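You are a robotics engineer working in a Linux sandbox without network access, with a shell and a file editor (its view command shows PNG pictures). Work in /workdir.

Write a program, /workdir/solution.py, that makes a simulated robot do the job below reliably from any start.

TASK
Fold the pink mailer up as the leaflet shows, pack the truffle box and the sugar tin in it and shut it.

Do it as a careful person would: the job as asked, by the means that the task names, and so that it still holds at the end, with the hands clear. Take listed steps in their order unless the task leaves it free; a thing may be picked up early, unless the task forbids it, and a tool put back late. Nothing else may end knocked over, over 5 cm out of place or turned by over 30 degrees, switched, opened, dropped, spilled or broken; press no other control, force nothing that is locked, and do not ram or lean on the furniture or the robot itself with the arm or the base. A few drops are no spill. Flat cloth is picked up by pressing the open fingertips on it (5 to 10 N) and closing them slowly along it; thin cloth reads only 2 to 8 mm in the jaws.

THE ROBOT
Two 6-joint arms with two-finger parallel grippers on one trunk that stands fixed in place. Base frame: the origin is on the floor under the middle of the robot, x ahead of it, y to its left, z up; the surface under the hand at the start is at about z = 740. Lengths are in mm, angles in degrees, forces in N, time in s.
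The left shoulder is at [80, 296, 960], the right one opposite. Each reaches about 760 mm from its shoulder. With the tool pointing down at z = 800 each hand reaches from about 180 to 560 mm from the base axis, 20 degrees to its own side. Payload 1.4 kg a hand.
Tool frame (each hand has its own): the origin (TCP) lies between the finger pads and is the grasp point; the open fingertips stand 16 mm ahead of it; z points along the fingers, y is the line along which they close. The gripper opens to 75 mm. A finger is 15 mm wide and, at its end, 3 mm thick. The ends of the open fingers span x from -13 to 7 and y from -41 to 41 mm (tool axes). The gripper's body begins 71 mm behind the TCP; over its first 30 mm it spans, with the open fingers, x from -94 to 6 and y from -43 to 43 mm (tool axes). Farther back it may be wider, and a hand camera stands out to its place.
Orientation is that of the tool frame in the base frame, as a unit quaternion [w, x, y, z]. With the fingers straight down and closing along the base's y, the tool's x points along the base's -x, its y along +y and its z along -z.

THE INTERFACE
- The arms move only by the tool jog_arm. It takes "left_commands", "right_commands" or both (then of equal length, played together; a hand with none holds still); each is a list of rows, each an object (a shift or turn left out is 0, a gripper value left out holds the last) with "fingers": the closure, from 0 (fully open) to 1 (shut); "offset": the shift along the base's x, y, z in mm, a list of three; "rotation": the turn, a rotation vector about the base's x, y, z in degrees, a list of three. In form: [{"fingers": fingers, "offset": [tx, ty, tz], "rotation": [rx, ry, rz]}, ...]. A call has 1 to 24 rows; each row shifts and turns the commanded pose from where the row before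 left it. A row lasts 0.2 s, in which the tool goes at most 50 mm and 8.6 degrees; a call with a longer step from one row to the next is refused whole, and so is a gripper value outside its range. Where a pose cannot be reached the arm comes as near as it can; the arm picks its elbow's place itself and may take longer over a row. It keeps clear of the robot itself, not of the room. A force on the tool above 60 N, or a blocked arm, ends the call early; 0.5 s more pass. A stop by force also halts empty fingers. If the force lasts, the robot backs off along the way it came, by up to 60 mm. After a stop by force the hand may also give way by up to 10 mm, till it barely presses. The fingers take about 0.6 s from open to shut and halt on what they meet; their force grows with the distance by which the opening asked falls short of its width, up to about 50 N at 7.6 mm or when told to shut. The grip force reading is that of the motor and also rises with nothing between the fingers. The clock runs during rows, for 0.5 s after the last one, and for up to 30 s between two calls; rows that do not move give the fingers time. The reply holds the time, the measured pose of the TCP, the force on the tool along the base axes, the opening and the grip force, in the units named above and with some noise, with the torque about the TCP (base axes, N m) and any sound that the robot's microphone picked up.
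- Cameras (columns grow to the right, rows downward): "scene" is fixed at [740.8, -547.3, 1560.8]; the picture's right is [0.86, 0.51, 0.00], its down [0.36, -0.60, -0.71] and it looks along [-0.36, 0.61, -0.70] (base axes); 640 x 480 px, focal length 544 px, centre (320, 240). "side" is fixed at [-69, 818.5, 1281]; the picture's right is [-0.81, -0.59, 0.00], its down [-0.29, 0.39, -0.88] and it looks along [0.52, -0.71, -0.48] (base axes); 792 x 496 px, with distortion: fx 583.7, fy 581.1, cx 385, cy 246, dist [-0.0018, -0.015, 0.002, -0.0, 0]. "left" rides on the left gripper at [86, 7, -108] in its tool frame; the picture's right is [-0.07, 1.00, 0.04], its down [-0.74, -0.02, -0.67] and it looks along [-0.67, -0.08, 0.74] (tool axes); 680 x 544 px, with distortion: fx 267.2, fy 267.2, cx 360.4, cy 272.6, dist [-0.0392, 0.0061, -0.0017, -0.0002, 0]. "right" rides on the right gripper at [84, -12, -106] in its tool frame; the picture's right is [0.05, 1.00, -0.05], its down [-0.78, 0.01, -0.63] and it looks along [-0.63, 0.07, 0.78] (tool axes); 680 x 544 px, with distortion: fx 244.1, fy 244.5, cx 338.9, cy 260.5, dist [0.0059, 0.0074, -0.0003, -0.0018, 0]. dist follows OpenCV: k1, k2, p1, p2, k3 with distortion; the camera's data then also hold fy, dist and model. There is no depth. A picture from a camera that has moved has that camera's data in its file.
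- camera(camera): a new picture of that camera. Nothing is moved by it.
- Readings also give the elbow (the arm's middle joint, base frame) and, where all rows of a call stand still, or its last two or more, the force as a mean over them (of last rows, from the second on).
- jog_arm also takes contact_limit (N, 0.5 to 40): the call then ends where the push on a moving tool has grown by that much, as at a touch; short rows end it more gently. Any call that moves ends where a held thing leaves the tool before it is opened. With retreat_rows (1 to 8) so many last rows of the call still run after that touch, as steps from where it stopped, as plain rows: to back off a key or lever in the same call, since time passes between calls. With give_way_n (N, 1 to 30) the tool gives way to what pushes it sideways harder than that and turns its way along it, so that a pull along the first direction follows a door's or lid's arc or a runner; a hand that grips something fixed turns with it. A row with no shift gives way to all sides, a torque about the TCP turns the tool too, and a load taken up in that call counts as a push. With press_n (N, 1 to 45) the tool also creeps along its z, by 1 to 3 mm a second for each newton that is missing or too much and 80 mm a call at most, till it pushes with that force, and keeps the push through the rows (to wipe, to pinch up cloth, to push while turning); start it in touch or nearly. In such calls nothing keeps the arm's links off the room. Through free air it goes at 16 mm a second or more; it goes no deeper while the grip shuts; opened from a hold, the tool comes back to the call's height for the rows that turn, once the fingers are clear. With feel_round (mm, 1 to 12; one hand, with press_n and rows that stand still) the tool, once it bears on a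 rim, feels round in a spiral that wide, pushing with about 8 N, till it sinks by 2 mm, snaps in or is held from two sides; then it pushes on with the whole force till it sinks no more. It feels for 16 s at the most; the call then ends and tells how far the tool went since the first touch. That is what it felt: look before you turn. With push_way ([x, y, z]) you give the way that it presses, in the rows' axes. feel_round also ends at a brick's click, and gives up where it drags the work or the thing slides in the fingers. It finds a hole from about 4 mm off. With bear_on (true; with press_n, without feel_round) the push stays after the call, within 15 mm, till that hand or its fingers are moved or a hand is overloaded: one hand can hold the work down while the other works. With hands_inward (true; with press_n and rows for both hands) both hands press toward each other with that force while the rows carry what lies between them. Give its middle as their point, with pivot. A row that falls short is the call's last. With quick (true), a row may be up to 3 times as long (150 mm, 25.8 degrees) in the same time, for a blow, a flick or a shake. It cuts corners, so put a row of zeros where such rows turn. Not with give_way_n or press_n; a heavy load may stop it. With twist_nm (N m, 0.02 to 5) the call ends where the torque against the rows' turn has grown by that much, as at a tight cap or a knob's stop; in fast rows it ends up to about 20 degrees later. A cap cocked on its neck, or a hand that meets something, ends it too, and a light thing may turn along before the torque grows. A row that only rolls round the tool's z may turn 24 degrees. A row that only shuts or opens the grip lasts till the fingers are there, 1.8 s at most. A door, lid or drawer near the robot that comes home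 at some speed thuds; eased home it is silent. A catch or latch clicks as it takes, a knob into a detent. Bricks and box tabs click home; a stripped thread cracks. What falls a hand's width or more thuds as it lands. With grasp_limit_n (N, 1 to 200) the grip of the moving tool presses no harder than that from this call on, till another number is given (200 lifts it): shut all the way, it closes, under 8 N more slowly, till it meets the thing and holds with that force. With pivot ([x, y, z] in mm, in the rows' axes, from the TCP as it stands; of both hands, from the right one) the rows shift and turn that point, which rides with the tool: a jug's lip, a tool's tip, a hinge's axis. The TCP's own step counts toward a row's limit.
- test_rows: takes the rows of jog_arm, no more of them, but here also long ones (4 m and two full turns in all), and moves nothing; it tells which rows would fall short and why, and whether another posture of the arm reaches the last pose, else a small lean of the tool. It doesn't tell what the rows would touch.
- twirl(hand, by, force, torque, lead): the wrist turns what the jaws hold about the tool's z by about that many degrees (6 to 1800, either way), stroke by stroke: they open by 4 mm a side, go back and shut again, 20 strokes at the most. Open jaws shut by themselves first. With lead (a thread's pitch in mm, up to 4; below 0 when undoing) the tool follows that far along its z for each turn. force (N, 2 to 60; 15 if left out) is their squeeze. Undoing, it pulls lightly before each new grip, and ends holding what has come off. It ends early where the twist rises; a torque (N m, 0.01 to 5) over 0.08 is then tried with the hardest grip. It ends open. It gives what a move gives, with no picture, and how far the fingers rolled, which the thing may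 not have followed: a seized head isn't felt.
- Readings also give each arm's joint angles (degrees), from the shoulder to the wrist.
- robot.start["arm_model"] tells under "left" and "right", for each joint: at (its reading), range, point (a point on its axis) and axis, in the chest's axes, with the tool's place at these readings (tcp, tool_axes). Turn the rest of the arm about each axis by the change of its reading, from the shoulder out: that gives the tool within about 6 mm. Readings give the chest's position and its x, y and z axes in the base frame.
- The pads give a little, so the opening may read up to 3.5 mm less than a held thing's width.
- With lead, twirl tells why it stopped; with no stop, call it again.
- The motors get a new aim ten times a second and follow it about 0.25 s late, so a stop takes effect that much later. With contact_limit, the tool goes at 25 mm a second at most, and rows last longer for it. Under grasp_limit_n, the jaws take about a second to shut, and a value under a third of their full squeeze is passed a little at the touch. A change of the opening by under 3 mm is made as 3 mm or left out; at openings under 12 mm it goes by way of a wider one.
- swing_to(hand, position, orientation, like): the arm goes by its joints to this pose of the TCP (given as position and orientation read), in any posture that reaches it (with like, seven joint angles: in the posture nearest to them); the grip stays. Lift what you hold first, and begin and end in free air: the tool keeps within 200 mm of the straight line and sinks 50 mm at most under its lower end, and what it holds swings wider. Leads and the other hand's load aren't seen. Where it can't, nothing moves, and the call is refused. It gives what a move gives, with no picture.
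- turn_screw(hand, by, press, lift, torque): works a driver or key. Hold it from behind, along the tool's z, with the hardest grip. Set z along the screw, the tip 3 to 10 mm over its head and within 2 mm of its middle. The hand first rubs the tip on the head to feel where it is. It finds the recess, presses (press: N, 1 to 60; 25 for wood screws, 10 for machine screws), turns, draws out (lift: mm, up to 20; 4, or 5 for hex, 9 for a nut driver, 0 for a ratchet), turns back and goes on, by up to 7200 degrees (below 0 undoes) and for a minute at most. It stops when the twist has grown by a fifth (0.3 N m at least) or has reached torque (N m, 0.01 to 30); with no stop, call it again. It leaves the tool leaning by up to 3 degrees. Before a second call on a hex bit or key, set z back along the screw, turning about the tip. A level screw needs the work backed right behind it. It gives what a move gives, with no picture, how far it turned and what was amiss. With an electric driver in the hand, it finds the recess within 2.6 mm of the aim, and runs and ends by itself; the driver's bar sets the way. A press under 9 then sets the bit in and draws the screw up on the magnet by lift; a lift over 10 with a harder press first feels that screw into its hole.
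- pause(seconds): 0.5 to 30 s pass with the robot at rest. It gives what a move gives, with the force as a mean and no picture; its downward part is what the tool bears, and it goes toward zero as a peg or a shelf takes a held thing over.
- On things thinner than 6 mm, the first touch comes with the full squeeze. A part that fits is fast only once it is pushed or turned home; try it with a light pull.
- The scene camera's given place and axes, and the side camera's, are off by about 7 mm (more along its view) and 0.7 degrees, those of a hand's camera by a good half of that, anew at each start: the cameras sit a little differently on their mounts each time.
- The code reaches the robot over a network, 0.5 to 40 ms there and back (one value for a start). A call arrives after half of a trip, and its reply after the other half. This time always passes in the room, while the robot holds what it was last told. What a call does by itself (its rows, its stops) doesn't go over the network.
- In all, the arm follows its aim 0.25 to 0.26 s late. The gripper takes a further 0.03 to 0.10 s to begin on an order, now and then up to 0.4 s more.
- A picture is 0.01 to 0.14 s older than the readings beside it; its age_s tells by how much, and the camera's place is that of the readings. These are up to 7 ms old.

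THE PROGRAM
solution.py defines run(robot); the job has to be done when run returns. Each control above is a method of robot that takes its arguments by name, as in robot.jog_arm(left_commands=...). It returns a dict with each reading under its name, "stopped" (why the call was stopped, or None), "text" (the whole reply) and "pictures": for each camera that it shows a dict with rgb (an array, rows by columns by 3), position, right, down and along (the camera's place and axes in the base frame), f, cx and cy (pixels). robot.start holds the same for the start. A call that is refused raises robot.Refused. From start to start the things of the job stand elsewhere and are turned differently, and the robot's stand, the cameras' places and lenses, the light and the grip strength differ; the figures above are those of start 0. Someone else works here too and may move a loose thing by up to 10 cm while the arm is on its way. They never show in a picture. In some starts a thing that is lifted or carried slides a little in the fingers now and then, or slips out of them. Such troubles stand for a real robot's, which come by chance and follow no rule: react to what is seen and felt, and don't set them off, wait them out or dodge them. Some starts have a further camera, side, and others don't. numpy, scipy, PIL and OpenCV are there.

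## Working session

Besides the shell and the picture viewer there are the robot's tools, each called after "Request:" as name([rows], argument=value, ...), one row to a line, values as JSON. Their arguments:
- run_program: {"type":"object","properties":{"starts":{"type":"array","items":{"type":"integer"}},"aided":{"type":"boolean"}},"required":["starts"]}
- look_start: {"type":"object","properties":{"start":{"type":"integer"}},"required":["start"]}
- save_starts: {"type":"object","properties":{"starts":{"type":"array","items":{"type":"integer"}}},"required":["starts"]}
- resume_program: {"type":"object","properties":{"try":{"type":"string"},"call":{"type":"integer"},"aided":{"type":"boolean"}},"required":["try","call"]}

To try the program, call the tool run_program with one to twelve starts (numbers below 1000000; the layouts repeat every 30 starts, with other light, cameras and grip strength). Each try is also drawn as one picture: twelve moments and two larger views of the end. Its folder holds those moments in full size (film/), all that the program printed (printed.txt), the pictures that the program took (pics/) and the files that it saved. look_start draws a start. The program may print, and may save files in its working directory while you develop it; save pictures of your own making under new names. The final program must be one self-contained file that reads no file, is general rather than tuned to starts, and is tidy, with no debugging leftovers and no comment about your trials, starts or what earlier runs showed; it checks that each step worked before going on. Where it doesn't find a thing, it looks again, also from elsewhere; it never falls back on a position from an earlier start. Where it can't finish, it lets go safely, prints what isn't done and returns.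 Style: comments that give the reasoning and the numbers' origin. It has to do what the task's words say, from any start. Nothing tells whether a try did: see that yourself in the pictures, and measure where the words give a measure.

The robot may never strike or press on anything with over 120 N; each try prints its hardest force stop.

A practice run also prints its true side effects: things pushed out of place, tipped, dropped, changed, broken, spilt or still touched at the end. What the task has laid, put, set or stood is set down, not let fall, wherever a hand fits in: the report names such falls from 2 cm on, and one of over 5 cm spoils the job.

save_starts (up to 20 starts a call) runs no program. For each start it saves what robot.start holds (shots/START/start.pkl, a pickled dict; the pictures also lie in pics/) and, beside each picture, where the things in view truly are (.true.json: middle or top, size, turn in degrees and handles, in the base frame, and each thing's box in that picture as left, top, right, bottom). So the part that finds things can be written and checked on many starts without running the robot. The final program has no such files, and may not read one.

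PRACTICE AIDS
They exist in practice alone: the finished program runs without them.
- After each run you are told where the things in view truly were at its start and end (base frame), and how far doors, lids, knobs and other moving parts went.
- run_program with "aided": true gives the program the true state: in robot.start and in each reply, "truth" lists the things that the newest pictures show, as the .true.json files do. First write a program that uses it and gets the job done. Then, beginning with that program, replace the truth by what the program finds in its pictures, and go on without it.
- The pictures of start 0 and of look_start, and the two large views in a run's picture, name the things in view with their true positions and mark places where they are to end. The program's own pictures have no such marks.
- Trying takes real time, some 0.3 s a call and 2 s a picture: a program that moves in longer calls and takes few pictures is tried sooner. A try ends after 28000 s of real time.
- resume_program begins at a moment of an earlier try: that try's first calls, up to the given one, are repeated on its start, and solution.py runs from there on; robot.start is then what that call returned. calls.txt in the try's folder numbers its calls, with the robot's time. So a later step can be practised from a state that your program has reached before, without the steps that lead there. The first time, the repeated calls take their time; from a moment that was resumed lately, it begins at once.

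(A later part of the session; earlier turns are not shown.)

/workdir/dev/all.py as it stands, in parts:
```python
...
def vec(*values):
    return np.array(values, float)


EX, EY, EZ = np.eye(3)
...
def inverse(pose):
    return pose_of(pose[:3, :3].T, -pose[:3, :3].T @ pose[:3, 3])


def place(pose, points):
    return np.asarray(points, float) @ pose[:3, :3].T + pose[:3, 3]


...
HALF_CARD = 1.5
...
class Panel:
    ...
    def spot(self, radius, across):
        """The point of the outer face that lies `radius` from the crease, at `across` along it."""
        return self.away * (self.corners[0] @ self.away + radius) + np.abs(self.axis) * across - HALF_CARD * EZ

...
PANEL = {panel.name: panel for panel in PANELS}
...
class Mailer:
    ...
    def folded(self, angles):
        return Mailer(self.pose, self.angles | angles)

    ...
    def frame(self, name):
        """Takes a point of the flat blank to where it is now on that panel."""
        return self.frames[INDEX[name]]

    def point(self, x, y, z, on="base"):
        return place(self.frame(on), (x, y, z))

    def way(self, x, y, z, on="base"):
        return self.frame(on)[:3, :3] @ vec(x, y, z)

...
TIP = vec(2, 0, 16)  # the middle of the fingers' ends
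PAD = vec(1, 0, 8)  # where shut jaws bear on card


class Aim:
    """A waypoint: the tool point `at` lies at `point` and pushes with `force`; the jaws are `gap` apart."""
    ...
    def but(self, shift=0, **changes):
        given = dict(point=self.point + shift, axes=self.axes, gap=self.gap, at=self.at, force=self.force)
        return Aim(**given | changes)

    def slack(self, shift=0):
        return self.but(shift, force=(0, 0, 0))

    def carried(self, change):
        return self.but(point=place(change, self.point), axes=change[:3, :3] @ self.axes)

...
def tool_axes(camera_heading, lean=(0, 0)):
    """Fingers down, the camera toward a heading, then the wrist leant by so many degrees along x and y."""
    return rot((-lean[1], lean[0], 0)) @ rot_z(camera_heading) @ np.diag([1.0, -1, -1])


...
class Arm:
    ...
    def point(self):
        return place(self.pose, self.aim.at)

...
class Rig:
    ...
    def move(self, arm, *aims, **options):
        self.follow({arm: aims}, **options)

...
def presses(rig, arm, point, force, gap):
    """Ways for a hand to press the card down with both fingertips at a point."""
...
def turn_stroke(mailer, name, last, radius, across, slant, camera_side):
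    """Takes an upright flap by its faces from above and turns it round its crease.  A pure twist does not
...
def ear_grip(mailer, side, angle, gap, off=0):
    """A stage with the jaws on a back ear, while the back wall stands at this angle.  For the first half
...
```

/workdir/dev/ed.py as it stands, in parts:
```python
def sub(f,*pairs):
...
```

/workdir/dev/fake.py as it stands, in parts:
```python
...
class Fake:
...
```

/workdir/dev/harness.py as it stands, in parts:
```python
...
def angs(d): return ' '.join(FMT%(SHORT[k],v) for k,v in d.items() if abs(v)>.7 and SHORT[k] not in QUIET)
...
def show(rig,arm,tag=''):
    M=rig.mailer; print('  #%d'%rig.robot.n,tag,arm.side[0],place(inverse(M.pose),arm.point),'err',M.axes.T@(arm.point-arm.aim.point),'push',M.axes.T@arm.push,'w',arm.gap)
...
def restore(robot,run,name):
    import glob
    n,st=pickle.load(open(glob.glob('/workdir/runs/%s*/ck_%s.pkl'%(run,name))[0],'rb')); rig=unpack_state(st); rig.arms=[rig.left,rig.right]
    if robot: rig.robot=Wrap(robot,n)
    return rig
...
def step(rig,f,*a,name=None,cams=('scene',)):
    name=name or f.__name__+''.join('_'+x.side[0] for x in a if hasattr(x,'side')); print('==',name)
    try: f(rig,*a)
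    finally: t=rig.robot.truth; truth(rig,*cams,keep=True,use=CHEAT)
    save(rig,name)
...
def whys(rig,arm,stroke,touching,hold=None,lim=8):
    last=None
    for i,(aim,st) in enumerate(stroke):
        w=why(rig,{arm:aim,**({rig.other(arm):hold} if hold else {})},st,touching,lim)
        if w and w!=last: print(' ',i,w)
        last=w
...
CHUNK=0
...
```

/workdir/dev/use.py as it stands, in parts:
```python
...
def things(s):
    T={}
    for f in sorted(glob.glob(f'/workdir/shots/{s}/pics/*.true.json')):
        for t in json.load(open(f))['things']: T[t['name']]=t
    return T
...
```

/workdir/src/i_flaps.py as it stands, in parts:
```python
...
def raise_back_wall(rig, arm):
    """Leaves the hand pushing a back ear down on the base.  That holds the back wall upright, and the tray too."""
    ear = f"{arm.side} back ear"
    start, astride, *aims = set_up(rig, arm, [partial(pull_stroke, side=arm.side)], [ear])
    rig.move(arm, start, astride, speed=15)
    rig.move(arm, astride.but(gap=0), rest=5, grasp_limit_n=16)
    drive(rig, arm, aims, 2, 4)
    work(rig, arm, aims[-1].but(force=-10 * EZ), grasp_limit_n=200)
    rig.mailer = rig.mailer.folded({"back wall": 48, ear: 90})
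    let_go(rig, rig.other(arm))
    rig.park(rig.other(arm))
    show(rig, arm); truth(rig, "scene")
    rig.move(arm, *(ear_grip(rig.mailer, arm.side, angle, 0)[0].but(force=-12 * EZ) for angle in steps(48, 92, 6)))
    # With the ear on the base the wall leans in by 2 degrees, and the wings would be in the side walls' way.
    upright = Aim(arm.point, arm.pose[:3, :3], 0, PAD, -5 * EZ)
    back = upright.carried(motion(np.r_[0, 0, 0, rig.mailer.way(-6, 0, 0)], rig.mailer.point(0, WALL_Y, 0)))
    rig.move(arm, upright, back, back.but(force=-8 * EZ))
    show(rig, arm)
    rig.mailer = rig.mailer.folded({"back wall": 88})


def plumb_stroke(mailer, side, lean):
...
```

```bash
cd /workdir; cat src/c_vision.py src/d_calibration.py src/g_survey.py
```

```text
# ------------------------------------------------------------------------------------------------
# Seeing the mailer.
# ------------------------------------------------------------------------------------------------


def disc(radius):
    return cv2.getStructuringElement(cv2.MORPH_ELLIPSE, (2 * radius + 1,) * 2)


def sample(image, pixels, outside=np.nan):
    return map_coordinates(image, [pixels[..., 1], pixels[..., 0]], np.float32, order=1, cval=outside)


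class View:
    """A picture with its camera.  `pose` may be off by about `doubt`, turning about `anchor`."""

    def __init__(self, picture):
        axes = rot(rotvec_of(np.c_[picture["right"], picture["down"], picture["along"]]))
        self.pose = pose_of(axes, picture["position"])
        self.anchor, self.doubt = self.pose[:3, 3], vec(7, 7, 7, 0.7, 0.7, 0.7)
        self.focal = vec(picture["f"], picture.get("fy") or picture["f"])
        self.centre = vec(picture["cx"], picture["cy"])
        self.distortion = np.zeros(5) if picture.get("dist") is None else vec(*picture["dist"])

        # Every camera has its own colour cast.  Table, walls and floor are grey, and the least red of
        # what is bright, so they give the white balance.
        rgb = cv2.GaussianBlur(np.asarray(picture["rgb"], np.float32), (0, 0), 0.6) + 1
        bright = rgb[rgb[..., 1] > 0.6 * np.percentile(rgb[..., 1], 90)]
        ratio = bright[:, 0] / bright[:, 1]
        self.rgb = rgb / np.median(bright[ratio < np.percentile(ratio, 10) * 1.08], 0)
        red, green, blue = np.moveaxis(self.rgb, -1, 0)
        self.redness = red - green
        self.pink = np.clip(self.redness / (red + 0.2) * 10 - 0.4, 0, 1) * (blue > 0.88 * green)
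        dark = ((red < 0.55) & (self.pink < 0.5)).astype(np.uint8)
        self.hidden = cv2.dilate(cv2.morphologyEx(dark, cv2.MORPH_OPEN, disc(5)), disc(3))

    @property
    def eye(self):
        return self.pose[:3, 3]

    def pixels(self, points):
        local = (points - self.eye) @ self.pose[:3, :3]
        depth = np.maximum(local[..., 2], 0.45 * norm(local, axis=-1))
        x, y = local[..., 0] / depth, local[..., 1] / depth
        k1, k2, p1, p2, k3 = self.distortion
        r2 = x * x + y * y
        gain = 1 + r2 * (k1 + r2 * (k2 + r2 * k3))
        flat = np.stack([x * gain + 2 * p1 * x * y + p2 * (r2 + 2 * x * x),
                         y * gain + 2 * p2 * x * y + p1 * (r2 + 2 * y * y)], -1)
        return np.where((depth == local[..., 2])[..., None], self.centre + self.focal * flat, -1000)

    def rays(self, pixels):
        lens = vec([self.focal[0], 0, self.centre[0]], [0, self.focal[1], self.centre[1]], EZ)
        flat = cv2.undistortPoints(np.asarray(pixels, float).reshape(-1, 1, 2), lens, self.distortion)[:, 0]
        return np.c_[flat, np.ones(len(flat))] @ self.pose[:3, :3].T

    def on_level(self, pixels, height):
        rays = self.rays(pixels)
        return self.eye + rays * ((height - self.eye[2]) / np.minimum(rays[:, 2:], -1e-3))

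    def shows(self, points):
        return sample(self.hidden, self.pixels(points), 1) < 0.5


MAP_CELL = 4.0
MAP_CORNER = vec(0, -700)
MAP_SHAPE = (250, 350)


def map_points(height):
    """The cells of a map of the table, as points at this height."""
    cells = np.moveaxis(np.indices(MAP_SHAPE), 0, -1) * MAP_CELL + MAP_CORNER
    return np.dstack([cells, np.full(MAP_SHAPE, height)])


def search_blank(views, height, yaws=range(-180, 180, 3)):
    """Matches the flat blank's shape against the pink on the table.  Gives its pose and a score up to 1."""
    points = map_points(height)
    votes = sum(np.nan_to_num(2 * sample(v.pink, v.pixels(points)) - 1) * v.shows(points) for v in views)
    radius = int(330 / MAP_CELL)
    votes = np.pad(np.clip(votes, -1, 1).astype(np.float32), radius)
    cells = (np.indices((2 * radius + 1,) * 2) - radius) * MAP_CELL
    flat = np.dstack([*cells, 0 * cells[0]])
    inside = (np.min([panel.beyond(flat) for panel in PANELS], 0) < 1).astype(np.float32)
    shape = 2 * inside - cv2.dilate(inside, disc(7))
    best = (-1, None)
    for yaw in yaws:
        turned = cv2.warpAffine(shape, cv2.getRotationMatrix2D((radius, radius), float(yaw), 1), shape.shape)
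        _, score, _, (column, row) = cv2.minMaxLoc(cv2.matchTemplate(votes, turned, cv2.TM_CCORR))
        if score > best[0]:
            best = score, pose_of(rot_z(yaw), [*(MAP_CORNER + vec(row, column) * MAP_CELL), height])
    return best[1], best[0] / np.abs(shape).sum()


def outline_samples():
    """Points every 4 mm along the panels' sides: panel number, place, outward normal, is it a cut."""
    rows = []
    for i, panel in enumerate(PANELS):
        for kind, start, end, outward in zip(panel.sides, panel.corners, np.roll(panel.corners, -1, 0), panel.outward):
            for point in steps(start, end, 4)[1:-1] if kind != "-" else ():
                in_notch = point[1] < -120 and abs(point[0]) < 14
                at_tab = abs(point[0]) == INNER_END and 15 < abs(point[1]) < 46
                if not in_notch and not at_tab:
                    rows.append((i, point, outward, kind == "c"))
    return [np.array(column) for column in zip(*rows)]


OUTLINE = outline_samples()


def expected_edges(view, mailer, only=None):
    """Where pink should end in this view: against the room, or at a cut face, which is not pink.
    Gives panel numbers, points, pixels and the outward normals in the picture."""
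    number, flat, outward, is_cut = (column if only is None else column[only] for column in OUTLINE)
    frames = np.array(mailer.frames)[number]
    points = np.einsum("nij,nj->ni", frames[:, :3, :3], flat) + frames[:, :3, 3]
    outward = np.einsum("nij,nj->ni", frames[:, :3, :3], outward)
    distance = norm(view.eye - points, axis=1)
    to_eye = (view.eye - points) / distance[:, None]
    facing = (frames[:, :3, 2] * to_eye).sum(1)
    points = points + frames[:, :3, 2] * (HALF_CARD * np.sign(facing))[:, None]
    sideways = np.cross(np.cross(frames[:, :3, 2], outward), to_eye)
    sideways *= (np.sign((sideways * outward).sum(1)) / (norm(sideways, axis=1) + 1e-9))[:, None]
    probes = np.r_[points - 2 * outward, points + 4 * sideways]
    within, behind = np.split(mailer.first_hit(view.eye, probes - view.eye)[0], 2)
    cut_pixels = 2 * HALF_CARD * (outward * to_eye).sum(1) * view.focal[0] / distance
    keep = (within == number) & (np.abs(facing) > 0.1) & view.shows(points)
    keep &= (behind < 0) | is_cut & (cut_pixels > 1.2) & (mailer.distance(points + 4 * outward) > 1)
    points, pixels = points[keep], view.pixels(points[keep])
    along = view.pixels(points + np.cross(frames[:, :3, 2], outward)[keep]) - pixels
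    normals = along[:, ::-1] * vec(1, -1) / (norm(along, axis=1)[:, None] + 1e-9)
    normals *= np.sign(((view.pixels(points + sideways[keep]) - pixels) * normals).sum(1))[:, None]
    return number[keep], points, pixels, normals


def edge_offsets(view, pixels, normals, reach):
    """How many pixels along each normal the pink really ends; nan where it does not within reach."""
    offsets = np.arange(-reach.max(initial=0) - 2, reach.max(initial=0) + 2.01, 0.25)
    line = pixels[:, None] + normals[:, None] * offsets[:, None]
    redness, offsets = sample(view.redness, line), offsets[5:-5]
    drop = np.nan_to_num(redness[:, :-10] - redness[:, 10:]) * (sample(view.hidden, line[:, 5:-5], 1) < 0.5)
    drop *= (np.abs(offsets) <= reach[:, None] + 0.5) & (drop > 0.3 * np.nan_to_num(redness[:, :-10]))
    best = (drop * (1 - 0.3 * (offsets / np.maximum(reach[:, None], 8)) ** 2)).argmax(1)
    found = (drop[np.arange(len(best)), best] > 0.04) & (np.abs(offsets[best]) <= reach)
    return np.where(found, offsets[best], np.nan)


def fit_mailer(views, guess, shift, creases=None):
    """Refines the mailer's place on the table (off by about `shift`), the creases named with their
    uncertainties, and the views' poses, until the model's edges lie on those in the pictures.
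    Gives the mailer and the share of its expected edges that were found."""
    creases = creases or {}
    first_view = 3 + len(creases)
    prior = np.r_[shift, shift, shift / 2.5, list(creases.values()), np.concatenate([v.doubt for v in views])]
    carried = np.array([[hangs_on(panel.name, name) for panel in PANELS] for name in creases])
    given = [view.pose for view in views]
    change, mailer = np.zeros(len(prior)), guess
    for trust in (2.5, 1.5, 0.9, 0.5, 0.25, 0.1, 0, 0):
        slopes, misses, reaches = [], [], []
        for k, view in enumerate(views):
            number, points, pixels, normals = expected_edges(view, mailer)
            pull = np.stack([((view.pixels(points + e) - pixels) * normals).sum(1) for e in (EX, EY, EZ)], 1)
            slope = np.zeros((len(points), len(prior)))
            slope[:, :2], slope[:, 2] = pull[:, :2], np.radians(np.cross(points - mailer.middle, pull)[:, 2])
            for j, name in enumerate(creases):
                panel = PANEL[name]
                turning = np.cross(points - mailer.point(*panel.corners[0], on=name), pull)
                slope[:, 3 + j] = np.radians(turning @ mailer.way(*panel.axis, on=name)) * carried[j][number]
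            slope[:, first_view + 6 * k:][:, :6] = -np.c_[pull, np.radians(np.cross(points - view.anchor, pull))]
            reaches.append(np.clip(trust * norm(slope * prior, axis=1), 2.5, 40))
            misses.append(edge_offsets(view, pixels, normals, reaches[-1]))
            slopes.append(slope)
        found = np.isfinite(np.concatenate(misses))
        slope, miss, reach = (np.concatenate(parts)[found] for parts in (slopes, misses, reaches))
        step = np.zeros(len(prior))
        for _ in range(5):
            weight = 0.3 / (1 + ((miss - slope @ step) / (0.3 * reach)) ** 2) / (reach / 2.5)
            step = np.linalg.solve(slope.T * weight @ slope + np.diag(prior ** -2.0),
                                   slope.T @ (weight * miss) - change / prior ** 2)
        change += step
        mailer = Mailer(motion(vec(*change[:2], 0, 0, 0, change[2]), guess.middle) @ guess.pose,
                        guess.angles | {name: guess.angles[name] + change[3 + j] for j, name in enumerate(creases)})
        for k, view in enumerate(views):
            view.pose = motion(change[first_view + 6 * k:][:6], view.anchor) @ given[k]
    return mailer, (np.abs(miss) < 1.5).sum() / (len(found) + 5)


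# ------------------------------------------------------------------------------------------------
# Calibration.  The joints read some degrees off and the cameras sit some millimetres off, anew at
# each start.  The flat blank is a known pattern, so pictures of it from several postures give both.
# ------------------------------------------------------------------------------------------------

HAND_WEIGHT, HAND_CENTRE = 10.0, vec(-35, 0, -110)
TIP_CORNER = vec(6.5, 1.7, 15.7)  # The fingertip's corner that the camera sees; y from the finger's inner face.


class Calibration:
    """Joint offsets, the links' give (degrees per N m) and the mounting errors of camera and arm."""

    USUAL = np.r_[np.zeros(6), 0.05, 0.05, 0.1, 0.8, 0.8, 0.8, np.zeros(12)]
    SPREAD = np.r_[[2.5] * 6, 0.02, 0.04, 0.04, 0.2, 0.2, 0.2, 3, 3, 3, 0.4, 0.4, 0.4, 5, 4, 3, 0.6, 0.6, 0.1]

    def __init__(self, side, values=USUAL):
        self.side, self.values = side, values
        self.offsets, self.give = values[:6], values[6:12]
        self.root = motion(values[18:], arm_root(side))

    def joint_error(self, q, force=(0, 0, 0), at=(0, 0, 0)):
        """True less read joint angles, while the tool point `at` pushes with this force."""
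        torque = levers(self.side, q, HAND_CENTRE) @ (HAND_WEIGHT * EZ) + levers(self.side, q, at) @ force
        return self.offsets - self.give * torque

    def mount(self, nominal):
        return motion(self.values[12:18], nominal[:3, 3]) @ nominal


def tip_corners(gap):
    return vec(TIP_CORNER + gap / 2 * EY, (TIP_CORNER + gap / 2 * EY) * vec(1, -1, 1))


def fingertip_directions(views):
    """Where the two fingertips are seen, in camera axes.  They are what stays dark in all of a hand's pictures."""
    view, zoom, half = views[0], 4, 32
    brightness = np.percentile([v.rgb[..., 0] for v in views], 75, axis=0).astype(np.float32)
    tool = view.pose @ inverse(view.mount)
    found = []
    for corner in tip_corners(view.gap):
        tip, shaft = view.pixels(place(tool, [corner, corner + vec(-5, 2 * np.sign(corner[1]), -15)]))
        patch = cv2.resize(cv2.getRectSubPix(brightness, (2 * half + 1,) * 2, tuple(tip)), None, fx=zoom, fy=zoom)
        labels = cv2.connectedComponents((patch < np.percentile(patch, [2, 70]).mean()).astype(np.uint8))[1]
        finger = np.argwhere(labels == np.bincount(labels[labels > 0]).argmax())[:, ::-1]
        reach = finger @ unit(tip - shaft)
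        found.append(tip + (finger[reach > reach.max() - 2].mean(0) + 0.5) / zoom - 0.5 - half)
    return (view.rays(found) @ view.pose[:3, :3])[:, :2]


def calibrate(views, touches, blank):
    """From hand views fitted to the blank at the pose `blank`: both arms' calibrations, the blank's true
    pose and the median miss at the tool."""
    by_side = {side: [view for view in views if view.side == side] for side in SIDES}
    tips = {side: fingertip_directions(own) for side, own in by_side.items() if len(own) > 3}

    def unpack(x):
        arms = {side: Calibration(side, values) for side, values in zip(SIDES, np.split(x[4:], 2))}
        return arms, motion(vec(*x[:3], 0, 0, x[3]), blank[:3, 3]) @ blank

    def misses(arms, true_blank):
        return np.array([change_between(
            arms[v.side].root @ tool_pose(v.side, v.joints + arms[v.side].joint_error(v.joints)),
            true_blank @ inverse(blank) @ v.pose @ inverse(arms[v.side].mount(v.mount))) for v in views])

    def residuals(x):
        arms, true_blank = unpack(x)
        # What no model explains is the joints' play: about 1 mm and 0.3 degrees at the tool.
        parts = [(misses(arms, true_blank) / vec(1, 1, 1, 0.3, 0.3, 0.3)).ravel()]
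        for side, arm in arms.items():
            parts.append((arm.values - arm.USUAL) / arm.SPREAD)
            if side in tips:
                view = by_side[side][0]
                seen = place(inverse(arm.mount(view.mount)), tip_corners(view.gap))
                parts.append((seen[:, :2] / seen[:, 2:] - tips[side]).ravel() * view.focal[0])
        for view in touches:
            tool = inverse(blank) @ view.pose @ inverse(arms[view.side].mount(view.mount))
            parts.append((place(tool, TIP_CORNER * vec(1, 0, 1))[2:] - HALF_CARD) / 0.25)
        return np.concatenate(parts)

    arms, true_blank = unpack(least_squares(residuals, np.r_[np.zeros(4), Calibration.USUAL, Calibration.USUAL],
                                            loss="soft_l1", f_scale=2, max_nfev=12).x)
    return arms, true_blank, np.median(norm(misses(arms, true_blank)[:, :3], axis=1))


# ------------------------------------------------------------------------------------------------
# Looking round.
# ------------------------------------------------------------------------------------------------

CAMERA_PLACE = vec(86, 0, -108)
CLEAR_SIGHT = unit((-0.45, 0, 0.89))  # the middle of what the hand does not hide from its camera


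def sighting(target, axes, distance, gap=OPEN):
    """The aim from which the hand's camera sees a point from this far."""
    return Aim(target - distance * axes @ CLEAR_SIGHT + axes @ (TIP - CAMERA_PLACE), axes, gap)


def calibration_aims(rig, arm, count=9):
    """Postures that show the blank and differ as much as they can, in a short round."""
    target = rig.mailer.point(0, 50, 0)
    homeward = heading(arm_root(arm.side) - target)
    choices = [sighting(target, tool_axes(homeward + turn, lean), distance) for turn in range(-100, 101, 25)
               for lean in itertools.product((-35, -15, 5, 25), (-35, -12, 12, 35)) for distance in (290, 370)]
    choices = [aim for aim in choices if aim.point[2] > rig.table + 120 and 260 < aim.point[0] < 540
               and rig.room(arm, aim, rig.other(arm).aim) > 20]
    joints = vec(arm.joints, *(arm.joints_for(aim)[0] for aim in choices))
    apart, picked = cdist(*[joints * vec(3, 2, 1.5, 1, 1.2, 0.6)] * 2), [0]
    for _ in range(min(count, len(choices))):
        picked.append(int(apart[picked].min(0).argmax()))
    tour = [picked.pop(0)]
    while picked:
        tour.append(picked.pop(int(np.abs(joints[picked] - joints[tour[-1]]).max(1).argmin())))
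    return [choices[i - 1] for i in tour[1:]]


def adopt_calibration(rig, views, touches=()):
    calibrations, blank, miss = calibrate(views, touches, rig.mailer.pose)
    for view in (*views, *touches):
        view.pose = blank @ inverse(rig.mailer.pose) @ view.pose
    rig.mailer = Mailer(blank)
    for arm in rig.arms:
        arm.calibration = calibrations[arm.side]
        arm.correction = arm.calibration.root
        arm.aim_here()
    return miss


def touch_blank(rig, arm):
    """A view with the fingertips resting on the blank, which tells how far they are from the camera."""
    points = sorted((rig.mailer.point(x, y, HALF_CARD) for x in (-50, 0, 50) for y in (-30, 30)),
                    key=lambda point: norm(point - arm_root(arm.side)))
    hold = choose((aim for point in points for aim in presses(rig, arm, point, 3, 0)), lambda aim: [rig.room(arm, aim)])
    rig.travel(arm, hold.slack(40 * EZ))
    rig.move(arm, hold.slack(), hold.but(force=-3 * EZ), speed=10)
    view = rig.view(arm)
    view.doubt = view.doubt * 2
    share = fit_mailer([view], rig.mailer, 0.01)[1]
    rig.move(arm, hold.slack(), hold.slack(60 * EZ))
    rig.park(arm)
    return [view] if share > 0.65 else []


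def survey(rig):
    """Finds the blank and calibrates both arms on it.  Gives the hands' views."""
    views = [View(picture) for picture in rig.robot.start["pictures"].values()]
    rig.mailer = Mailer(search_blank(views, 741.5)[0])
    views = []
    rig.park(*rig.arms)
    for arm in rig.arms:
        for aim in calibration_aims(rig, arm):
            rig.travel(arm, aim)
            view = rig.view(arm)
            yaw = round(heading(rig.mailer.axes[:, 0]))
            seen = search_blank([view], rig.mailer.middle[2], range(yaw - 9, yaw + 10, 3))[0]
            view.pose, view.doubt = rig.mailer.pose @ inverse(seen) @ view.pose, vec(8, 8, 8, 2, 2, 2)
            if [fit_mailer([view], rig.mailer, 0.01) for _ in range(2)][-1][1] > 0.65:
                views.append(view)
        rig.park(arm)
    adopt_calibration(rig, views)
    print([a.calibration.values[12:15] for a in rig.arms])
    miss = adopt_calibration(rig, views, [view for arm in rig.arms for view in touch_blank(rig, arm)])
    print([a.calibration.values[12:15] for a in rig.arms])
    print(f"Calibrated on {len(views)} pictures to {miss:.1f} mm.")
    return views


def look(rig, *arms, shift=4, creases=None):
    """Measures the mailer anew from where these hands are, and corrects their own places by the same fit."""
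    views = [rig.view(arm) for arm in arms]
    given = [view.pose for view in views]
    mailer, share = fit_mailer(views, rig.mailer, shift, creases)
    rig.mailer = mailer
    for arm, view, pose in zip(arms, views, given):
        arm.correction = view.pose @ inverse(pose) @ arm.calibration.root
    return share
```

```bash
cd /workdir; cat dev/harness.py dev/e.py dev/dry.py dev/fake.py dev/use.py dev/mk.sh dev/ed.py dev/lk.py dev/gv.py
```

```text
# ---- development harness (not part of the final program) ----
import pickle, os, time, traceback
np.set_printoptions(precision=1,suppress=True,linewidth=200)
SHORT={p.name:''.join(w[0] for w in p.name.split()) for p in PANELS}
class Wrap:
    def __init__(s,robot,n=0): s.r=robot; s.start=robot.start; s.n=n; s.truth={}; s.pics=[]; s.t=0
    def __getattr__(s,k):
        def f(**kw):
            s.n+=1; r=getattr(s.r,k)(**kw); s.t=r.get('t',s.t)
            if k=='camera': s.truth.update({t['name']:t for t in r.get('truth') or []}); s.pic=r['pictures'][kw['camera']]
            for l in r['text'].split('\n'):
                if not l.startswith(('left_','right_','chest','t:')): open('texts.txt','a').write('%d %s\n'%(s.n,l[:300]))
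                if re.search('sound|short|click|heard|thud|microph',l): print('  #%d'%s.n,l[:200])
            return r
        return f
QUIET=()
FMT='%s=%.0f'
def angs(d): return ' '.join(FMT%(SHORT[k],v) for k,v in d.items() if abs(v)>.7 and SHORT[k] not in QUIET)
def truth(rig,*cams,tag='',use=False,keep=False):
    R=rig.robot
    if cams and not keep: R.truth={}
    for c in cams: R.camera(camera=c); cv2.imwrite('p%03d_%s.jpg'%(R.n,c),np.asarray(R.pic['rgb'],np.uint8)[...,::-1])
    m=R.truth.get('pink mailer'); A={p.name:R.truth['pink mailer '+p.name]['now'] for p in PANELS[1:] if 'pink mailer '+p.name in R.truth}
    if m: print('  #%d TRUE'%R.n,tag,[int(v) for v in m['centre']],int(m['yaw']),m['tilt'] or '',angs(A))
    if use: rig.mailer=rig.mailer.folded(A)
    return A
def show(rig,arm,tag=''):
    M=rig.mailer; print('  #%d'%rig.robot.n,tag,arm.side[0],place(inverse(M.pose),arm.point),'err',M.axes.T@(arm.point-arm.aim.point),'push',M.axes.T@arm.push,'w',arm.gap)
_look=look
def look(rig,*arms,**kw):
    R=rig.robot; R.truth={}; guess=rig.mailer; got=[]; v0=rig.view
    def view(arm):
        v=v0(arm); got.append(({**R.pic,'rgb':cv2.imencode('.png',np.asarray(R.pic['rgb'],np.uint8))[1]},arm.side,v.pose,v.anchor,np.packbits(v.hidden)))
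        if CHEAT: rig.mailer=rig.mailer.folded({p.name:R.truth['pink mailer '+p.name]['now'] for p in PANELS[1:] if 'pink mailer '+p.name in R.truth})
        return v
    rig.view=view
    try: r=_look(rig,*arms,**kw)
    finally:
        del rig.view
        pickle.dump(dict(views=got,pose=guess.pose,angles=guess.angles,kw=kw,truth=R.truth,out=(rig.mailer.pose,rig.mailer.angles)),open('look%03d.pkl'%R.n,'wb'))
    M=rig.mailer
    if VERBOSE:
        print('  #%d look'%R.n,''.join(a.side[0] for a in arms),'%.2f'%r,M.middle[:2],'%.1f'%heading(M.axes[:,0]),angs({k:M.angles[k] for k in kw.get('creases') or {}}),'corr',*[place(a.correction@inverse(a.calibration.root),a.point)-a.point for a in arms]); truth(rig)
    return r
def pack_state(o):
    if isinstance(o,(list,tuple)): return type(o)(pack_state(x) for x in o)
    if isinstance(o,dict): return {k:pack_state(v) for k,v in o.items()}
    if type(o).__name__ in globals() and hasattr(o,'__dict__'): return {'__cls':type(o).__name__,**{k:pack_state(v) for k,v in o.__dict__.items() if k not in('robot','arms','shapes')}}
    return o
def unpack_state(o):
    if isinstance(o,(list,tuple)): return type(o)(unpack_state(x) for x in o)
    if isinstance(o,dict):
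        d={k:unpack_state(v) for k,v in o.items() if k!='__cls'}
        if '__cls' not in o: return d
        x=object.__new__(globals()[o['__cls']]); x.__dict__.update(d)
        if o['__cls']=='Aim': x.shapes={}
        if o['__cls']=='Mailer': x.__init__(x.pose,x.angles)
        return x
    return o
def save(rig,name):
    pickle.dump((rig.robot.n,pack_state(rig)),open('ck_%s.pkl'%name,'wb')); print('CK',name,'call',rig.robot.n,'t %.0f'%rig.robot.t)
def restore(robot,run,name):
    import glob
    n,st=pickle.load(open(glob.glob('/workdir/runs/%s*/ck_%s.pkl'%(run,name))[0],'rb')); rig=unpack_state(st); rig.arms=[rig.left,rig.right]
    if robot: rig.robot=Wrap(robot,n)
    return rig
CHEAT=False; VERBOSE=True
def debug(*a): print('  ',*[{k:v for k,v in x.items() if isinstance(v,(int,float,str))} if isinstance(x,dict) else x for x in a])
def step(rig,f,*a,name=None,cams=('scene',)):
    name=name or f.__name__+''.join('_'+x.side[0] for x in a if hasattr(x,'side')); print('==',name)
    try: f(rig,*a)
    finally: t=rig.robot.truth; truth(rig,*cams,keep=True,use=CHEAT)
    save(rig,name)
def bname(i):
    n=len(FINGER_BALLS)
    if i<FINGERS: return 'f(%d,%d)'%(FINGER_BALLS[i%n,0],FINGER_BALLS[i%n,2])
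    if i<GRIPPER: return 'h(%d,%d)'%(HAND_BALLS[i-FINGERS,0],HAND_BALLS[i-FINGERS,2])
    return 'link%d'%(i-len(RADII))
def why(rig,aims,M=None,touching=(),lim=10):
    M=M or rig.mailer; out=[]; sh=[a.shape_at(b) for a,b in aims.items()]
    for (c,told,own),al,(a,aim) in zip(sh,(touching,()),aims.items()):
        s=a.side[0]; w=a.joints_for(aim); out+=[(own,s+' own %s'%np.round(w[0]+w[1]).astype(int))]
        d=(c[:,2]-RADII)[FINGERS:]-rig.table-8; out+=[(d.min(),s+' table '+bname(d.argmin()+FINGERS))]
        for p in PANELS:
            d=M.distance(c,[n for n in PANEL if n!=p.name])-RADII; d[FINGERS:]-=3; d[:FINGERS]*=2
            if p.name in [*M.lying(),*al]: d[:FINGERS]=99
            out+=[(d.min(),s+' %s %s'%(SHORT[p.name],bname(d.argmin())))]
    if len(sh)==2:
        for k in (0,1):
            d=cdist(sh[0][k],sh[1][k])-RADII-RADII[:,None]-(3,22)[k]
            if k: d[:GRIPPER,:GRIPPER]=99
            i,j=np.unravel_index(d.argmin(),d.shape); out+=[(d.min(),'arms %s %s'%(bname(i),bname(j)))]
    return '; '.join('%.0f %s'%o for o in sorted(out)[:3] if o[0]<lim)
def whys(rig,arm,stroke,touching,hold=None,lim=8):
    last=None
    for i,(aim,st) in enumerate(stroke):
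        w=why(rig,{arm:aim,**({rig.other(arm):hold} if hold else {})},st,touching,lim)
        if w and w!=last: print(' ',i,w)
        last=w
def explain(room,option):
    import sys
    f=sys._getframe(2).f_locals; print('   room %.0f'%room)
    if 'holder' not in f: return
    rig,arm=f['rig'],f['arm']
    if option is None: return
    plan,_,above,hold=option; W=[(why(rig,{arm:aim,rig.other(arm):braced(hold,aim)},st,f['touching'],6),i) for i,(aim,st) in enumerate(plan(rig.mailer))]
    W+=[(why(rig,{arm:aim,rig.other(arm):above},st,f['touching'],6),'above') for aim,st in coarse_first(plan(rig.mailer))[:2]]
    W=[(w,str(i)) for w,i in W]
    print('  ',min(((int(w.split()[0]),i,w) for w,i in W if w),default='')[1:],place(inverse(rig.mailer.pose),hold.point)[:2],rig.mailer.axes.T@hold.axes[:,2]*10)
def explain_travel(rig,arm,best,a,b):
    if best[1] is None: return print('   travel: none',a,b)
    o=rig.other(arm); r=[rig.room(arm,x,o.aim) for x in best[1]]; i=int(np.argmin(r))
    print('   travel %s %.0f ends %.0f %.0f at %d/%d'%(arm.side[0],best[0],a,b,i,len(r)),why(rig,{arm:best[1][i],o:o.aim},None,(),max(r[i]+3,3)))
def run(robot):
    try: main(robot)
    except Exception as e: print('FAIL',repr(e),[(f.name,f.lineno) for f in traceback.extract_tb(e.__traceback__)][2:]); raise SystemExit(1)
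CHUNK=0
_work=work
def work(rig,arm,*aims,**o):
    if len(aims)<10 or not CHUNK: return _work(rig,arm,*aims,**o)
    for i in range(0,len(aims),CHUNK):
        _work(rig,arm,*aims[i:i+CHUNK],**o); show(rig,arm); truth(rig,arm.side,*CAMS)
CAMS=()
CHEAT=True; VERBOSE=False; FMT='%s=%.1f'
QUIET='lfe lbe rfe rbe'.split()
def main(robot):
    global CHUNK
    rig=restore(robot,'059_start21','roll_side_r'); L,R=rig.arms; arm=R; M=rig.mailer
    def rep(): show(rig,R); truth(rig,'right'); print(rig.clicks or '',end='')
    PALM=vec(6,0,-64)
    b=Aim(place(R.pose,PALM),M.axes@tool_axes(-90,(0,-40)),R.told_gap,PALM,-6*EZ)
    rig.move(R,b); b=b.but(gap=0)
    rig.move(R,b,rest=5,grasp_limit_n=5); rep()
    for f,x in ((10,0),(15,0),(20,-1),(25,-2)):
        rig.move(R,b.but(force=M.way(x,0,-f))); rep()
    rig.move(R,b); rig.move(R,b.slack().but(gap=60),rest=4); rep()
    rig.move(L,L.aim.slack()); rig.move(L,L.aim.but(gap=30),rest=3); rep()
"dry run of e.py with the kinematic stand-in; flaps take the rest angle that their deepest planned fold gives"
from fake import *
G=use.__dict__
exec(open('e.py').read(),G)
def rest(robot,run,name):
    rig=restore(None,run,name); rig.robot=Fake(rig); return rig
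su=G['set_up']; deep={}
def set_up(rig,arm,plans,touching,*a,**k):
    plans=list(plans); deep.clear()
    for n in PANEL.keys()-{"base"}: deep[n]=max(s.angles[n] for _,s in plans[0](rig.mailer))
    return su(rig,arm,plans,touching,*a,**k)
def look(rig,*a,creases={},**k):
    if not any(x.aim.force.any() for x in rig.arms):
        rig.mailer=rig.mailer.folded({c:max(rig.mailer.angles[c],.57*deep.get(c,0)-2) for c in creases})
    return 1
G.update(restore=rest,set_up=set_up,look=look,save=lambda rig,n:print('   calls',rig.robot.n))
t=time.time()
try: G['run'](None)
except SystemExit: pass
print('%.0f s'%(time.time()-t))
"kinematic stand-in for the robot, to try planning offline"
from use import *
import use
class Fake:
    def __init__(s,rig): s.rig=rig; s.n=0; s.t=0; s.truth={}; s.rows=0
    def pause(s,**k): s.n+=1
    def jog_arm(s,**kw):
        s.n+=1; s.rows+=max(len(v) for k,v in kw.items() if 'commands' in k); r={'stopped':None,'text':''}
        for a in s.rig.arms:
            T=tool_pose(a.side,a.wanted); q=Rotation.from_matrix(T[:3,:3]).as_quat(); r[a.side+'_orientation']=[q[3],*q[:3]]; r[a.side+'_position']=T[:3,3]; r[a.side+'_width']=max(a.told_gap,2)
        return r
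def fake(x=385,y=0,yaw=-90,angles={}):
    st={'pictures':{}}
    for h,sg in SIDES.items(): st.update({h+'_orientation':[0,0,1,0],h+'_position':[330,-340*sg,956],h+'_width':75})
    class R: start=st
    rig=Rig(R); rig.robot=Fake(rig); rig.mailer=Mailer(pose_of(rot_z(yaw),(x,y,741.5)),angles); return rig
use.look=lambda *a,**k:1; use.show=use.truth=lambda *a,**k:None
import glob,pickle,json,sys,time
exec(compile(''.join(open(f).read() for f in sorted(glob.glob('/workdir/src/*.py'))),'/workdir/dev/all.py','exec'))
open('/workdir/dev/all.py','w').write(''.join(open(f).read() for f in sorted(glob.glob('/workdir/src/*.py'))))
np.set_printoptions(precision=1,suppress=True,linewidth=200)
def things(s):
    T={}
    for f in sorted(glob.glob(f'/workdir/shots/{s}/pics/*.true.json')):
        for t in json.load(open(f))['things']: T[t['name']]=t
    return T
def start(s): return pickle.load(open(f'/workdir/shots/{s}/start.pkl','rb'))
def load(f):
    p=json.load(open(f.replace('.png','.json'))); p['rgb']=cv2.imread(f)[...,::-1].copy(); return p
def sheet(ims,cols,out='/workdir/dev/m.png'):
    h=max(i.shape[0] for i in ims); w=max(i.shape[1] for i in ims); S=np.zeros((h*-(-len(ims)//cols),w*cols,3),np.uint8)
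    for k,i in enumerate(ims): S[k//cols*h:,k%cols*w:][:i.shape[0],:i.shape[1]]=i if i.ndim==3 else i[...,None]
    cv2.imwrite(out,S[...,::-1])
exec(open('/workdir/dev/harness.py').read())
#!/bin/bash
cd /workdir; cat src/*.py dev/harness.py dev/e.py > solution.py; python -m py_compile solution.py
def sub(f,*pairs):
    import glob
    f=glob.glob('/workdir/src/%s*'%f)[0] if '/' not in f else f; s=open(f).read()
    for a,b in zip(pairs[::2],pairs[1::2]):
        if isinstance(a,tuple):
            i=s.index(a[0]); j=s.index(a[1],i) if a[1] else len(s); s=s[:i]+b+s[j:]
        else:
            assert s.count(a)==1,(s.count(a),a); s=s.replace(a,b)
    open(f,'w').write(s)
from use import *
run=sys.argv[1]
for f in sorted(glob.glob('../runs/%s*/look*.pkl'%run)):
    d=pickle.load(open(f,'rb')); m=d['truth'].get('pink mailer',{}); print(f[-7:-4],m.get('centre'),m.get('yaw'),d['out'][0][:2,3],'%.1f'%heading(d['out'][0][:3,0]))
from use import *
D=pickle.load(open('../runs/026_start21/g.pkl','rb')); ims=[]
for rgb,v,pose,gap,_ in D:
    v=unpack_state(v); q=solve_joints('right',pose)[0]; c,r=arm_balls('right',q,gap); c,r=c[:GRIPPER],r[:GRIPPER]
    Z=2; im=cv2.resize((255*(rgb/255.)**.55).astype(np.uint8),None,fx=Z,fy=Z,interpolation=cv2.INTER_CUBIC); m=np.zeros(im.shape[:2],np.uint8)
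    S=np.array([unit(x) for x in np.random.RandomState(0).randn(200,3)])
    for cc,rr in zip(c,r):
        p=v.pixels(cc+rr*S)
        if (p>-900).all(): cv2.fillConvexPoly(m,cv2.convexHull(((p+.5)*Z).astype(np.int32)),1)
    im[cv2.morphologyEx(m,cv2.MORPH_GRADIENT,np.ones((2,2),np.uint8))>0]=(255,255,0)
    x,y=(v.pixels(place(pose,(-25,0,-55)))*Z).astype(int); x=np.clip(x,260,im.shape[1]-260); y=np.clip(y,220,im.shape[0]-220)
    ims.append(im[y-220:y+220,x-260:x+260])
sheet(ims,3)
```

```bash
cd /workdir; ls runs/062_start21 runs/062_start21/film; cat runs/062_start21/printed.txt; tail -5 runs/062_start21/calls.txt
```

```text
runs/062_start21:
calls.txt
film
film.png
p227_right.jpg
p229_right.jpg
p231_right.jpg
p233_right.jpg
p235_right.jpg
p238_right.jpg
p241_right.jpg
pics
printed.txt
solution.py
texts.txt

runs/062_start21/film:
00_427s.png
01_427s.png
02_427s.png
03_427s.png
04_427s.png
05_427s.png
06_427s.png
07_427s.png
08_427s.png
09_438s.png
10_438s.png
11_438s.png
  #226  r [ 93.7 -49.8  72.2] err [-0.8 -2.2 -0.7] push [ 0.9  0.6 -5.7] w 9.1
  #227 TRUE  [381, 36, 746] -85  fw=88.1 bw=87.8 row=89.9 rwt=72.1 riw=108.0
  #228  r [ 93.6 -49.2  72.5] err [-0.9 -1.5 -0.5] push [  0.7   0.5 -10. ] w 9.2
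  #229 TRUE  [381, 36, 746] -85  fw=88.1 bw=87.8 row=89.9 rwt=72.2 riw=107.9
  #230  r [ 93.5 -48.1  73.1] err [-1.  -0.5  0.2] push [  0.5   0.4 -15.2] w 9.4
  #231 TRUE  [381, 36, 746] -85  fw=88.1 bw=87.8 row=89.8 rwt=74.7 riw=105.5
  #232 heard: click, click
  #232  r [ 92.7 -48.3  72.7] err [-1.7 -0.6 -0.2] push [ -0.3   0.2 -19.7] w 9.4
  #233 TRUE  [381, 36, 746] -85  fw=88.1 bw=87.8 row=89.7 rwt=80.1 riw=100.2
2  #234  r [ 92.5 -48.3  72.8] err [-2.  -0.6 -0.1] push [ -1.6   0.4 -25.2] w 9.4
  #235 TRUE  [381, 36, 746] -85  fw=88.1 bw=87.8 row=89.9 rwt=80.4 riw=99.9
2  #237  r [ 92.9 -47.6  72.7] err [-1.5 -0.  -0.2] push [ 0.8 -0.6  1. ] w 59.9
  #238 TRUE  [381, 36, 747] -85  fw=88.2 bw=87.9 row=89.6 rwt=80.3 riw=99.0
2  #240  r [ 92.9 -47.6  72.7] err [-1.5 -0.  -0.2] push [ 0.8 -0.6  1. ] w 59.9
  #241 TRUE  [383, 36, 747] -86  fw=88.2 bw=88.0 row=89.6 rwt=80.3 riw=99.0
2237 435.9 s jog_arm
238 436.0 s camera
239 436.9 s jog_arm
240 438.5 s jog_arm
241 438.5 s camera
```

View /workdir/start0/pics/000_scene.png

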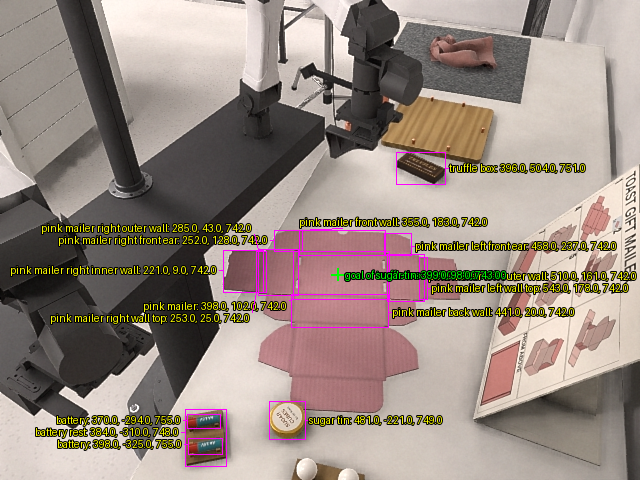

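```bash
cd /workdir/dev; python - <<'EOF'
from use import *
T=things(21)
for k,v in T.items():
    if any(w in k for w in ('lid','tuck','right wall top','tin','truffle','leaflet')) or k=='pink mailer': print({a:b for a,b in v.items() if a!='box'})
print([k for k in T if 'mailer' not in k])
EOF
cat ../runs/062_start21/texts.txt | head -20
```

```text
{'name': 'pink mailer', 'centre': [382.0, 38.0, 747.0], 'size': [186.0, 118.0, 3.0], 'yaw': -86.0, 'tilt': 0, 'foot_top_z': [745.0, 748.0]}
{'name': 'truffle box', 'centre': [544.0, 301.0, 755.0], 'size': [100.0, 44.0, 21.0], 'yaw': 23.0, 'tilt': 0, 'foot_top_z': [745.0, 766.0]}
{'name': 'sugar tin', 'centre': [346.0, -356.0, 754.0], 'size': [56.0, 56.0, 18.0], 'yaw': 160.0, 'tilt': 0, 'foot_top_z': [745.0, 763.0]}
{'name': 'pink mailer right wall top', 'centre': [394.0, -126.0, 746.0], 'moves': 'turns', 'axis': [-1.0, -0.08, 0.0], 'pivot': [394.0, -122.0, 746.0], 'now': 0.0, 'shut_open': [90.0, 0.0]}
['truffle box', 'sugar tin', 'copper post', 'napkin holder']
225 right joints allow a turn about the tool's z of: [80.0, -160.0]
226 right joints allow a turn about the tool's z of: [80.0, -160.0]
227 taken
228 right joints allow a turn about the tool's z of: [80.0, -160.0]
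229 taken
230 right joints allow a turn about the tool's z of: [80.0, -160.0]
231 taken
232 right joints allow a turn about the tool's z of: [80.0, -160.0]
232 heard: click, click
233 taken
234 right joints allow a turn about the tool's z of: [80.0, -160.0]
235 taken
236 right joints allow a turn about the tool's z of: [80.0, -160.0]
237 right joints allow a turn about the tool's z of: [80.0, -160.0]
238 taken
239 left joints allow a turn about the tool's z of: [160.0, -80.0]
240 left joints allow a turn about the tool's z of: [160.0, -80.0]
241 taken
```

View /workdir/runs/062_start21/film/11_438s.png

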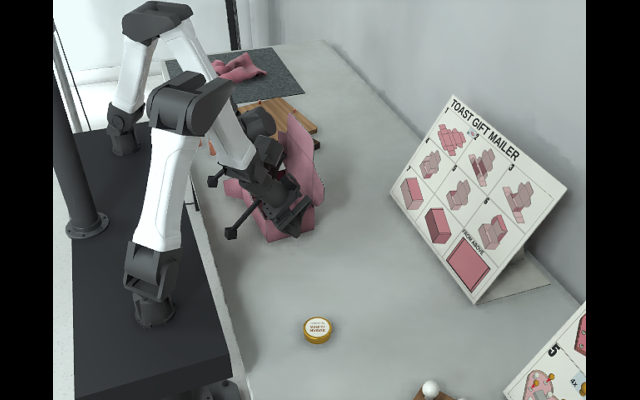

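```bash
cd /workdir/dev; python - <<'EOF'
from ed import sub
sub('i_',"""    rig.mailer = rig.mailer.folded({"back wall": 88})
""","""    rig.mailer = rig.mailer.folded({"back wall": 88})
    arm.way_out = [back.slack(), *[back.slack().but(gap=30)] * 2, back.slack(-50 * back.axes[:, 2]).but(gap=30)]
""")
open('../src/i_flaps.py','a').write('''


def latch_side(rig, arm):
    """The jaws lightly hold the rolled wall together while the palm presses on it till both tabs click home."""
    mailer, heard = rig.mailer, rig.clicks
    palm = Aim(place(arm.pose, PALM), mailer.axes @ tool_axes(-90, (0, -40)), arm.told_gap, PALM, -6 * EZ)
    rig.move(arm, palm, palm.but(gap=0), rest=5, grasp_limit_n=5)
    for force in (20, 26):
        rig.move(arm, palm.but(gap=0, force=mailer.way(-arm.sign * force / 15, 0, -force)))
        show(rig, arm)
        if rig.clicks >= heard + 2:
            break
    free = palm.slack().but(gap=44)
    rig.move(arm, palm.slack().but(gap=0), free, free, free.but(10 * EZ), free.but(70 * EZ - 30 * free.axes[:, 2]),
             grasp_limit_n=200)
''')
sub('e_',"""PAD = vec(1, 0, 8)  # where shut jaws bear on card
""","""PAD = vec(1, 0, 8)  # where shut jaws bear on card
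PALM = vec(6, 0, -64)  # the edge of the gripper's body between the fingers
""")
EOF
cat > e.py <<'EOF'
CHEAT=True; VERBOSE=False
def main(robot):
    global CHUNK
    rig=restore(robot,'059_start21','roll_side_r'); L,R=rig.arms; M=rig.mailer
    back=L.aim; L.way_out = [back.slack(), *[back.slack().but(gap=30)] * 2, back.slack(-50 * back.axes[:, 2]).but(gap=30)]
    step(rig,latch_side,R)
    step(rig,let_go,L)
    step(rig,crease_front_ear,L)
    step(rig,crease_side,L)
    step(rig,raise_side,L)
    step(rig,roll_side,L)
    step(rig,latch_side,L)
EOF
python dry.py
```

```text
== latch_side_r
   calls 4
== let_go_l
   calls 5
== crease_front_ear_l
   room -inf
FAIL Trouble('the hands find no room') [('step', 71), ('crease_front_ear', 1247), ('turn_flap', 1233), ('set_up', 11), ('set_up', 1020), ('choose', 970)]
0 s
```

```bash
cd /workdir/dev; cat > t1.py <<'EOF'
from fake import *
rig=restore(None,'059_start21','roll_side_r'); rig.robot=Fake(rig); L,R=rig.arms; M=rig.mailer
print(angs(M.angles))
name='left front ear'
for slant in (15,):
    st=turn_stroke(M,name,150,40,-100,slant,-1)
    whys(rig,L,st,[name])
for x in (70,45,20,0,-20):
  for y in (-30,-15,0,15,30):
    p=M.point(x,y,HALF_CARD)
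    print(x,y,[ (np.round(M.axes.T@a.axes[:,2]*10).astype(int).tolist()[:2]) for a in presses(rig,R,p,12,40)])
EOF
python t1.py
```

```text
fw=88 bw=88 tf=-1 lfe=-42 lbe=89 rfe=90 rbe=90 row=90 rwt=69 riw=110
  9 7 l llw h(-63,-68)
  10 -7 l llw h(-63,-68)
  11 -15 l llw h(-63,-68)
  12 -19 l llw f(-72,-53)
  13 -23 l llw f(-72,-53); -6 l l h(-53,-68)
  14 -25 l llw f(-72,-53); -16 l l h(-63,-68); -4 l tf h(-44,-144)
  15 -23 l l h(-44,-144); -23 l llw h(-44,-122); -21 l tf h(-44,-166)
  16 -30 l tf h(-44,-166); -25 l l f(-72,-53); -22 l llw h(-44,-144)
  17 -26 l tf h(-44,-166); -24 l l f(-72,-53); -15 l llw h(-63,-68)
  18 -33 l l f(-82,-58); -21 l tf h(-44,-166); -6 l llw h(-53,-68)
  19 -28 l l f(-82,-58); -18 l tf link-2
  20 -28 l tf link-2; -21 l l f(-82,-58)
  21 -32 l tf link-2; -22 l l link-1; -2 l rlw link-1
  22 -32 l tf link-1; -26 l l link-1; -16 l rlw link-1
  23 -16 l tf link-1; -14 l l link-1; -13 l rlw link-1
  25 -32 l tf link-1; -26 l l link-1; -16 l rlw link-1
  26 -32 l tf link-2; -22 l l link-1; -2 l rlw link-1
  27 -28 l tf link-2; -21 l l f(-82,-58)
  28 -28 l l f(-82,-58); -18 l tf link-2
  29 -33 l l f(-82,-58); -21 l tf h(-44,-166); -6 l llw h(-53,-68)
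  30 -26 l tf h(-44,-166); -24 l l f(-72,-53); -15 l llw h(-63,-68)
  31 -30 l tf h(-44,-166); -25 l l f(-72,-53); -22 l llw h(-44,-144)
  32 -23 l l h(-44,-144); -23 l llw h(-44,-122); -21 l tf h(-44,-166)
  35 -21 l tf h(-44,-122); -21 l l h(-44,-100); -20 l llw f(-62,-48)
70 -30 []
70 -15 []
70 0 []
70 15 []
70 30 []
45 -30 []
45 -15 [[1, 5]]
45 0 []
45 15 [[1, 6]]
45 30 []
20 -30 [[-1, 2], [0, 3]]
20 -15 [[-1, 5], [0, 5]]
20 0 [[0, 5]]
20 15 [[-1, 6], [1, 6]]
20 30 []
0 -30 [[-1, 2], [0, 3]]
0 -15 [[-1, 4], [0, 5]]
0 0 [[0, 5], [-6, 3]]
0 15 [[-2, 6], [1, 6]]
0 30 []
-20 -30 [[-1, 2], [0, 3]]
-20 -15 [[-2, 4], [0, 5]]
-20 0 [[0, 5]]
-20 15 [[-2, 6], [0, 6]]
-20 30 []
```

```bash
cd /workdir/dev; python - <<'EOF'
from ed import sub
sub('i_',('def ear_grip','def pull_stroke'),'''def ear_grip(mailer, side, angle, gap, off=0):
    """A stage with the jaws on a back ear, while the back wall stands at this angle.  For the first half of
    the way the ear swivels in the grip.  Then the hand turns with it, away from the lid, and swings it
    outward, past the front ear."""
    ear = f"{side} back ear"
    state = mailer.folded({"back wall": angle, ear: np.interp(angle, (10, 45, 48, 78), (mailer.angles[ear], 90, 90, 68))})
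    half_way = state.folded({"back wall": 48, ear: 90}) if angle > 48 else state
    grip = Aim(half_way.point(*PANEL[ear].spot(42, 88) + HALF_CARD * EZ, on=ear) + off * EZ,
               mailer.axes @ tool_axes(-90), gap, PAD)
    return grip.carried(state.frame(ear) @ inverse(half_way.frame(ear))), state


''',"""    rig.mailer = rig.mailer.folded({"back wall": 88})
""","""    rig.mailer = rig.mailer.folded({"back wall": 88, ear: 68})
""")
EOF
cat > e.py <<'EOF'
CHEAT=True; VERBOSE=False
def main(robot):
    global CHUNK
    rig=restore(robot,'052_start21','raise_side_r'); L,R=rig.arms; M=rig.mailer
    step(rig,crease_front_ear,L)
    step(rig,crease_side,L)
    step(rig,raise_back_wall,L)
    step(rig,plumb_front_wall,R)
    step(rig,roll_side,R)
    step(rig,latch_side,R)
    step(rig,let_go,L)
    if not robot: rig.mailer=rig.mailer.folded({'left back ear':85})
    step(rig,raise_side,L)
    step(rig,roll_side,L)
    step(rig,latch_side,L)
    step(rig,let_go,R)
EOF
python dry.py
```

```text
== crease_front_ear_l
   room -16
   ('23', '-16 arms link-2 link-1; -7 arms link-1 link-1; 3 r riw h(39,-120)') [70. 33.] [-3.4  5.5 -7.7]
FAIL Trouble('the hands find no room') [('step', 71), ('crease_front_ear', 1247), ('turn_flap', 1233), ('set_up', 11), ('set_up', 1020), ('choose', 970)]
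1 s
```

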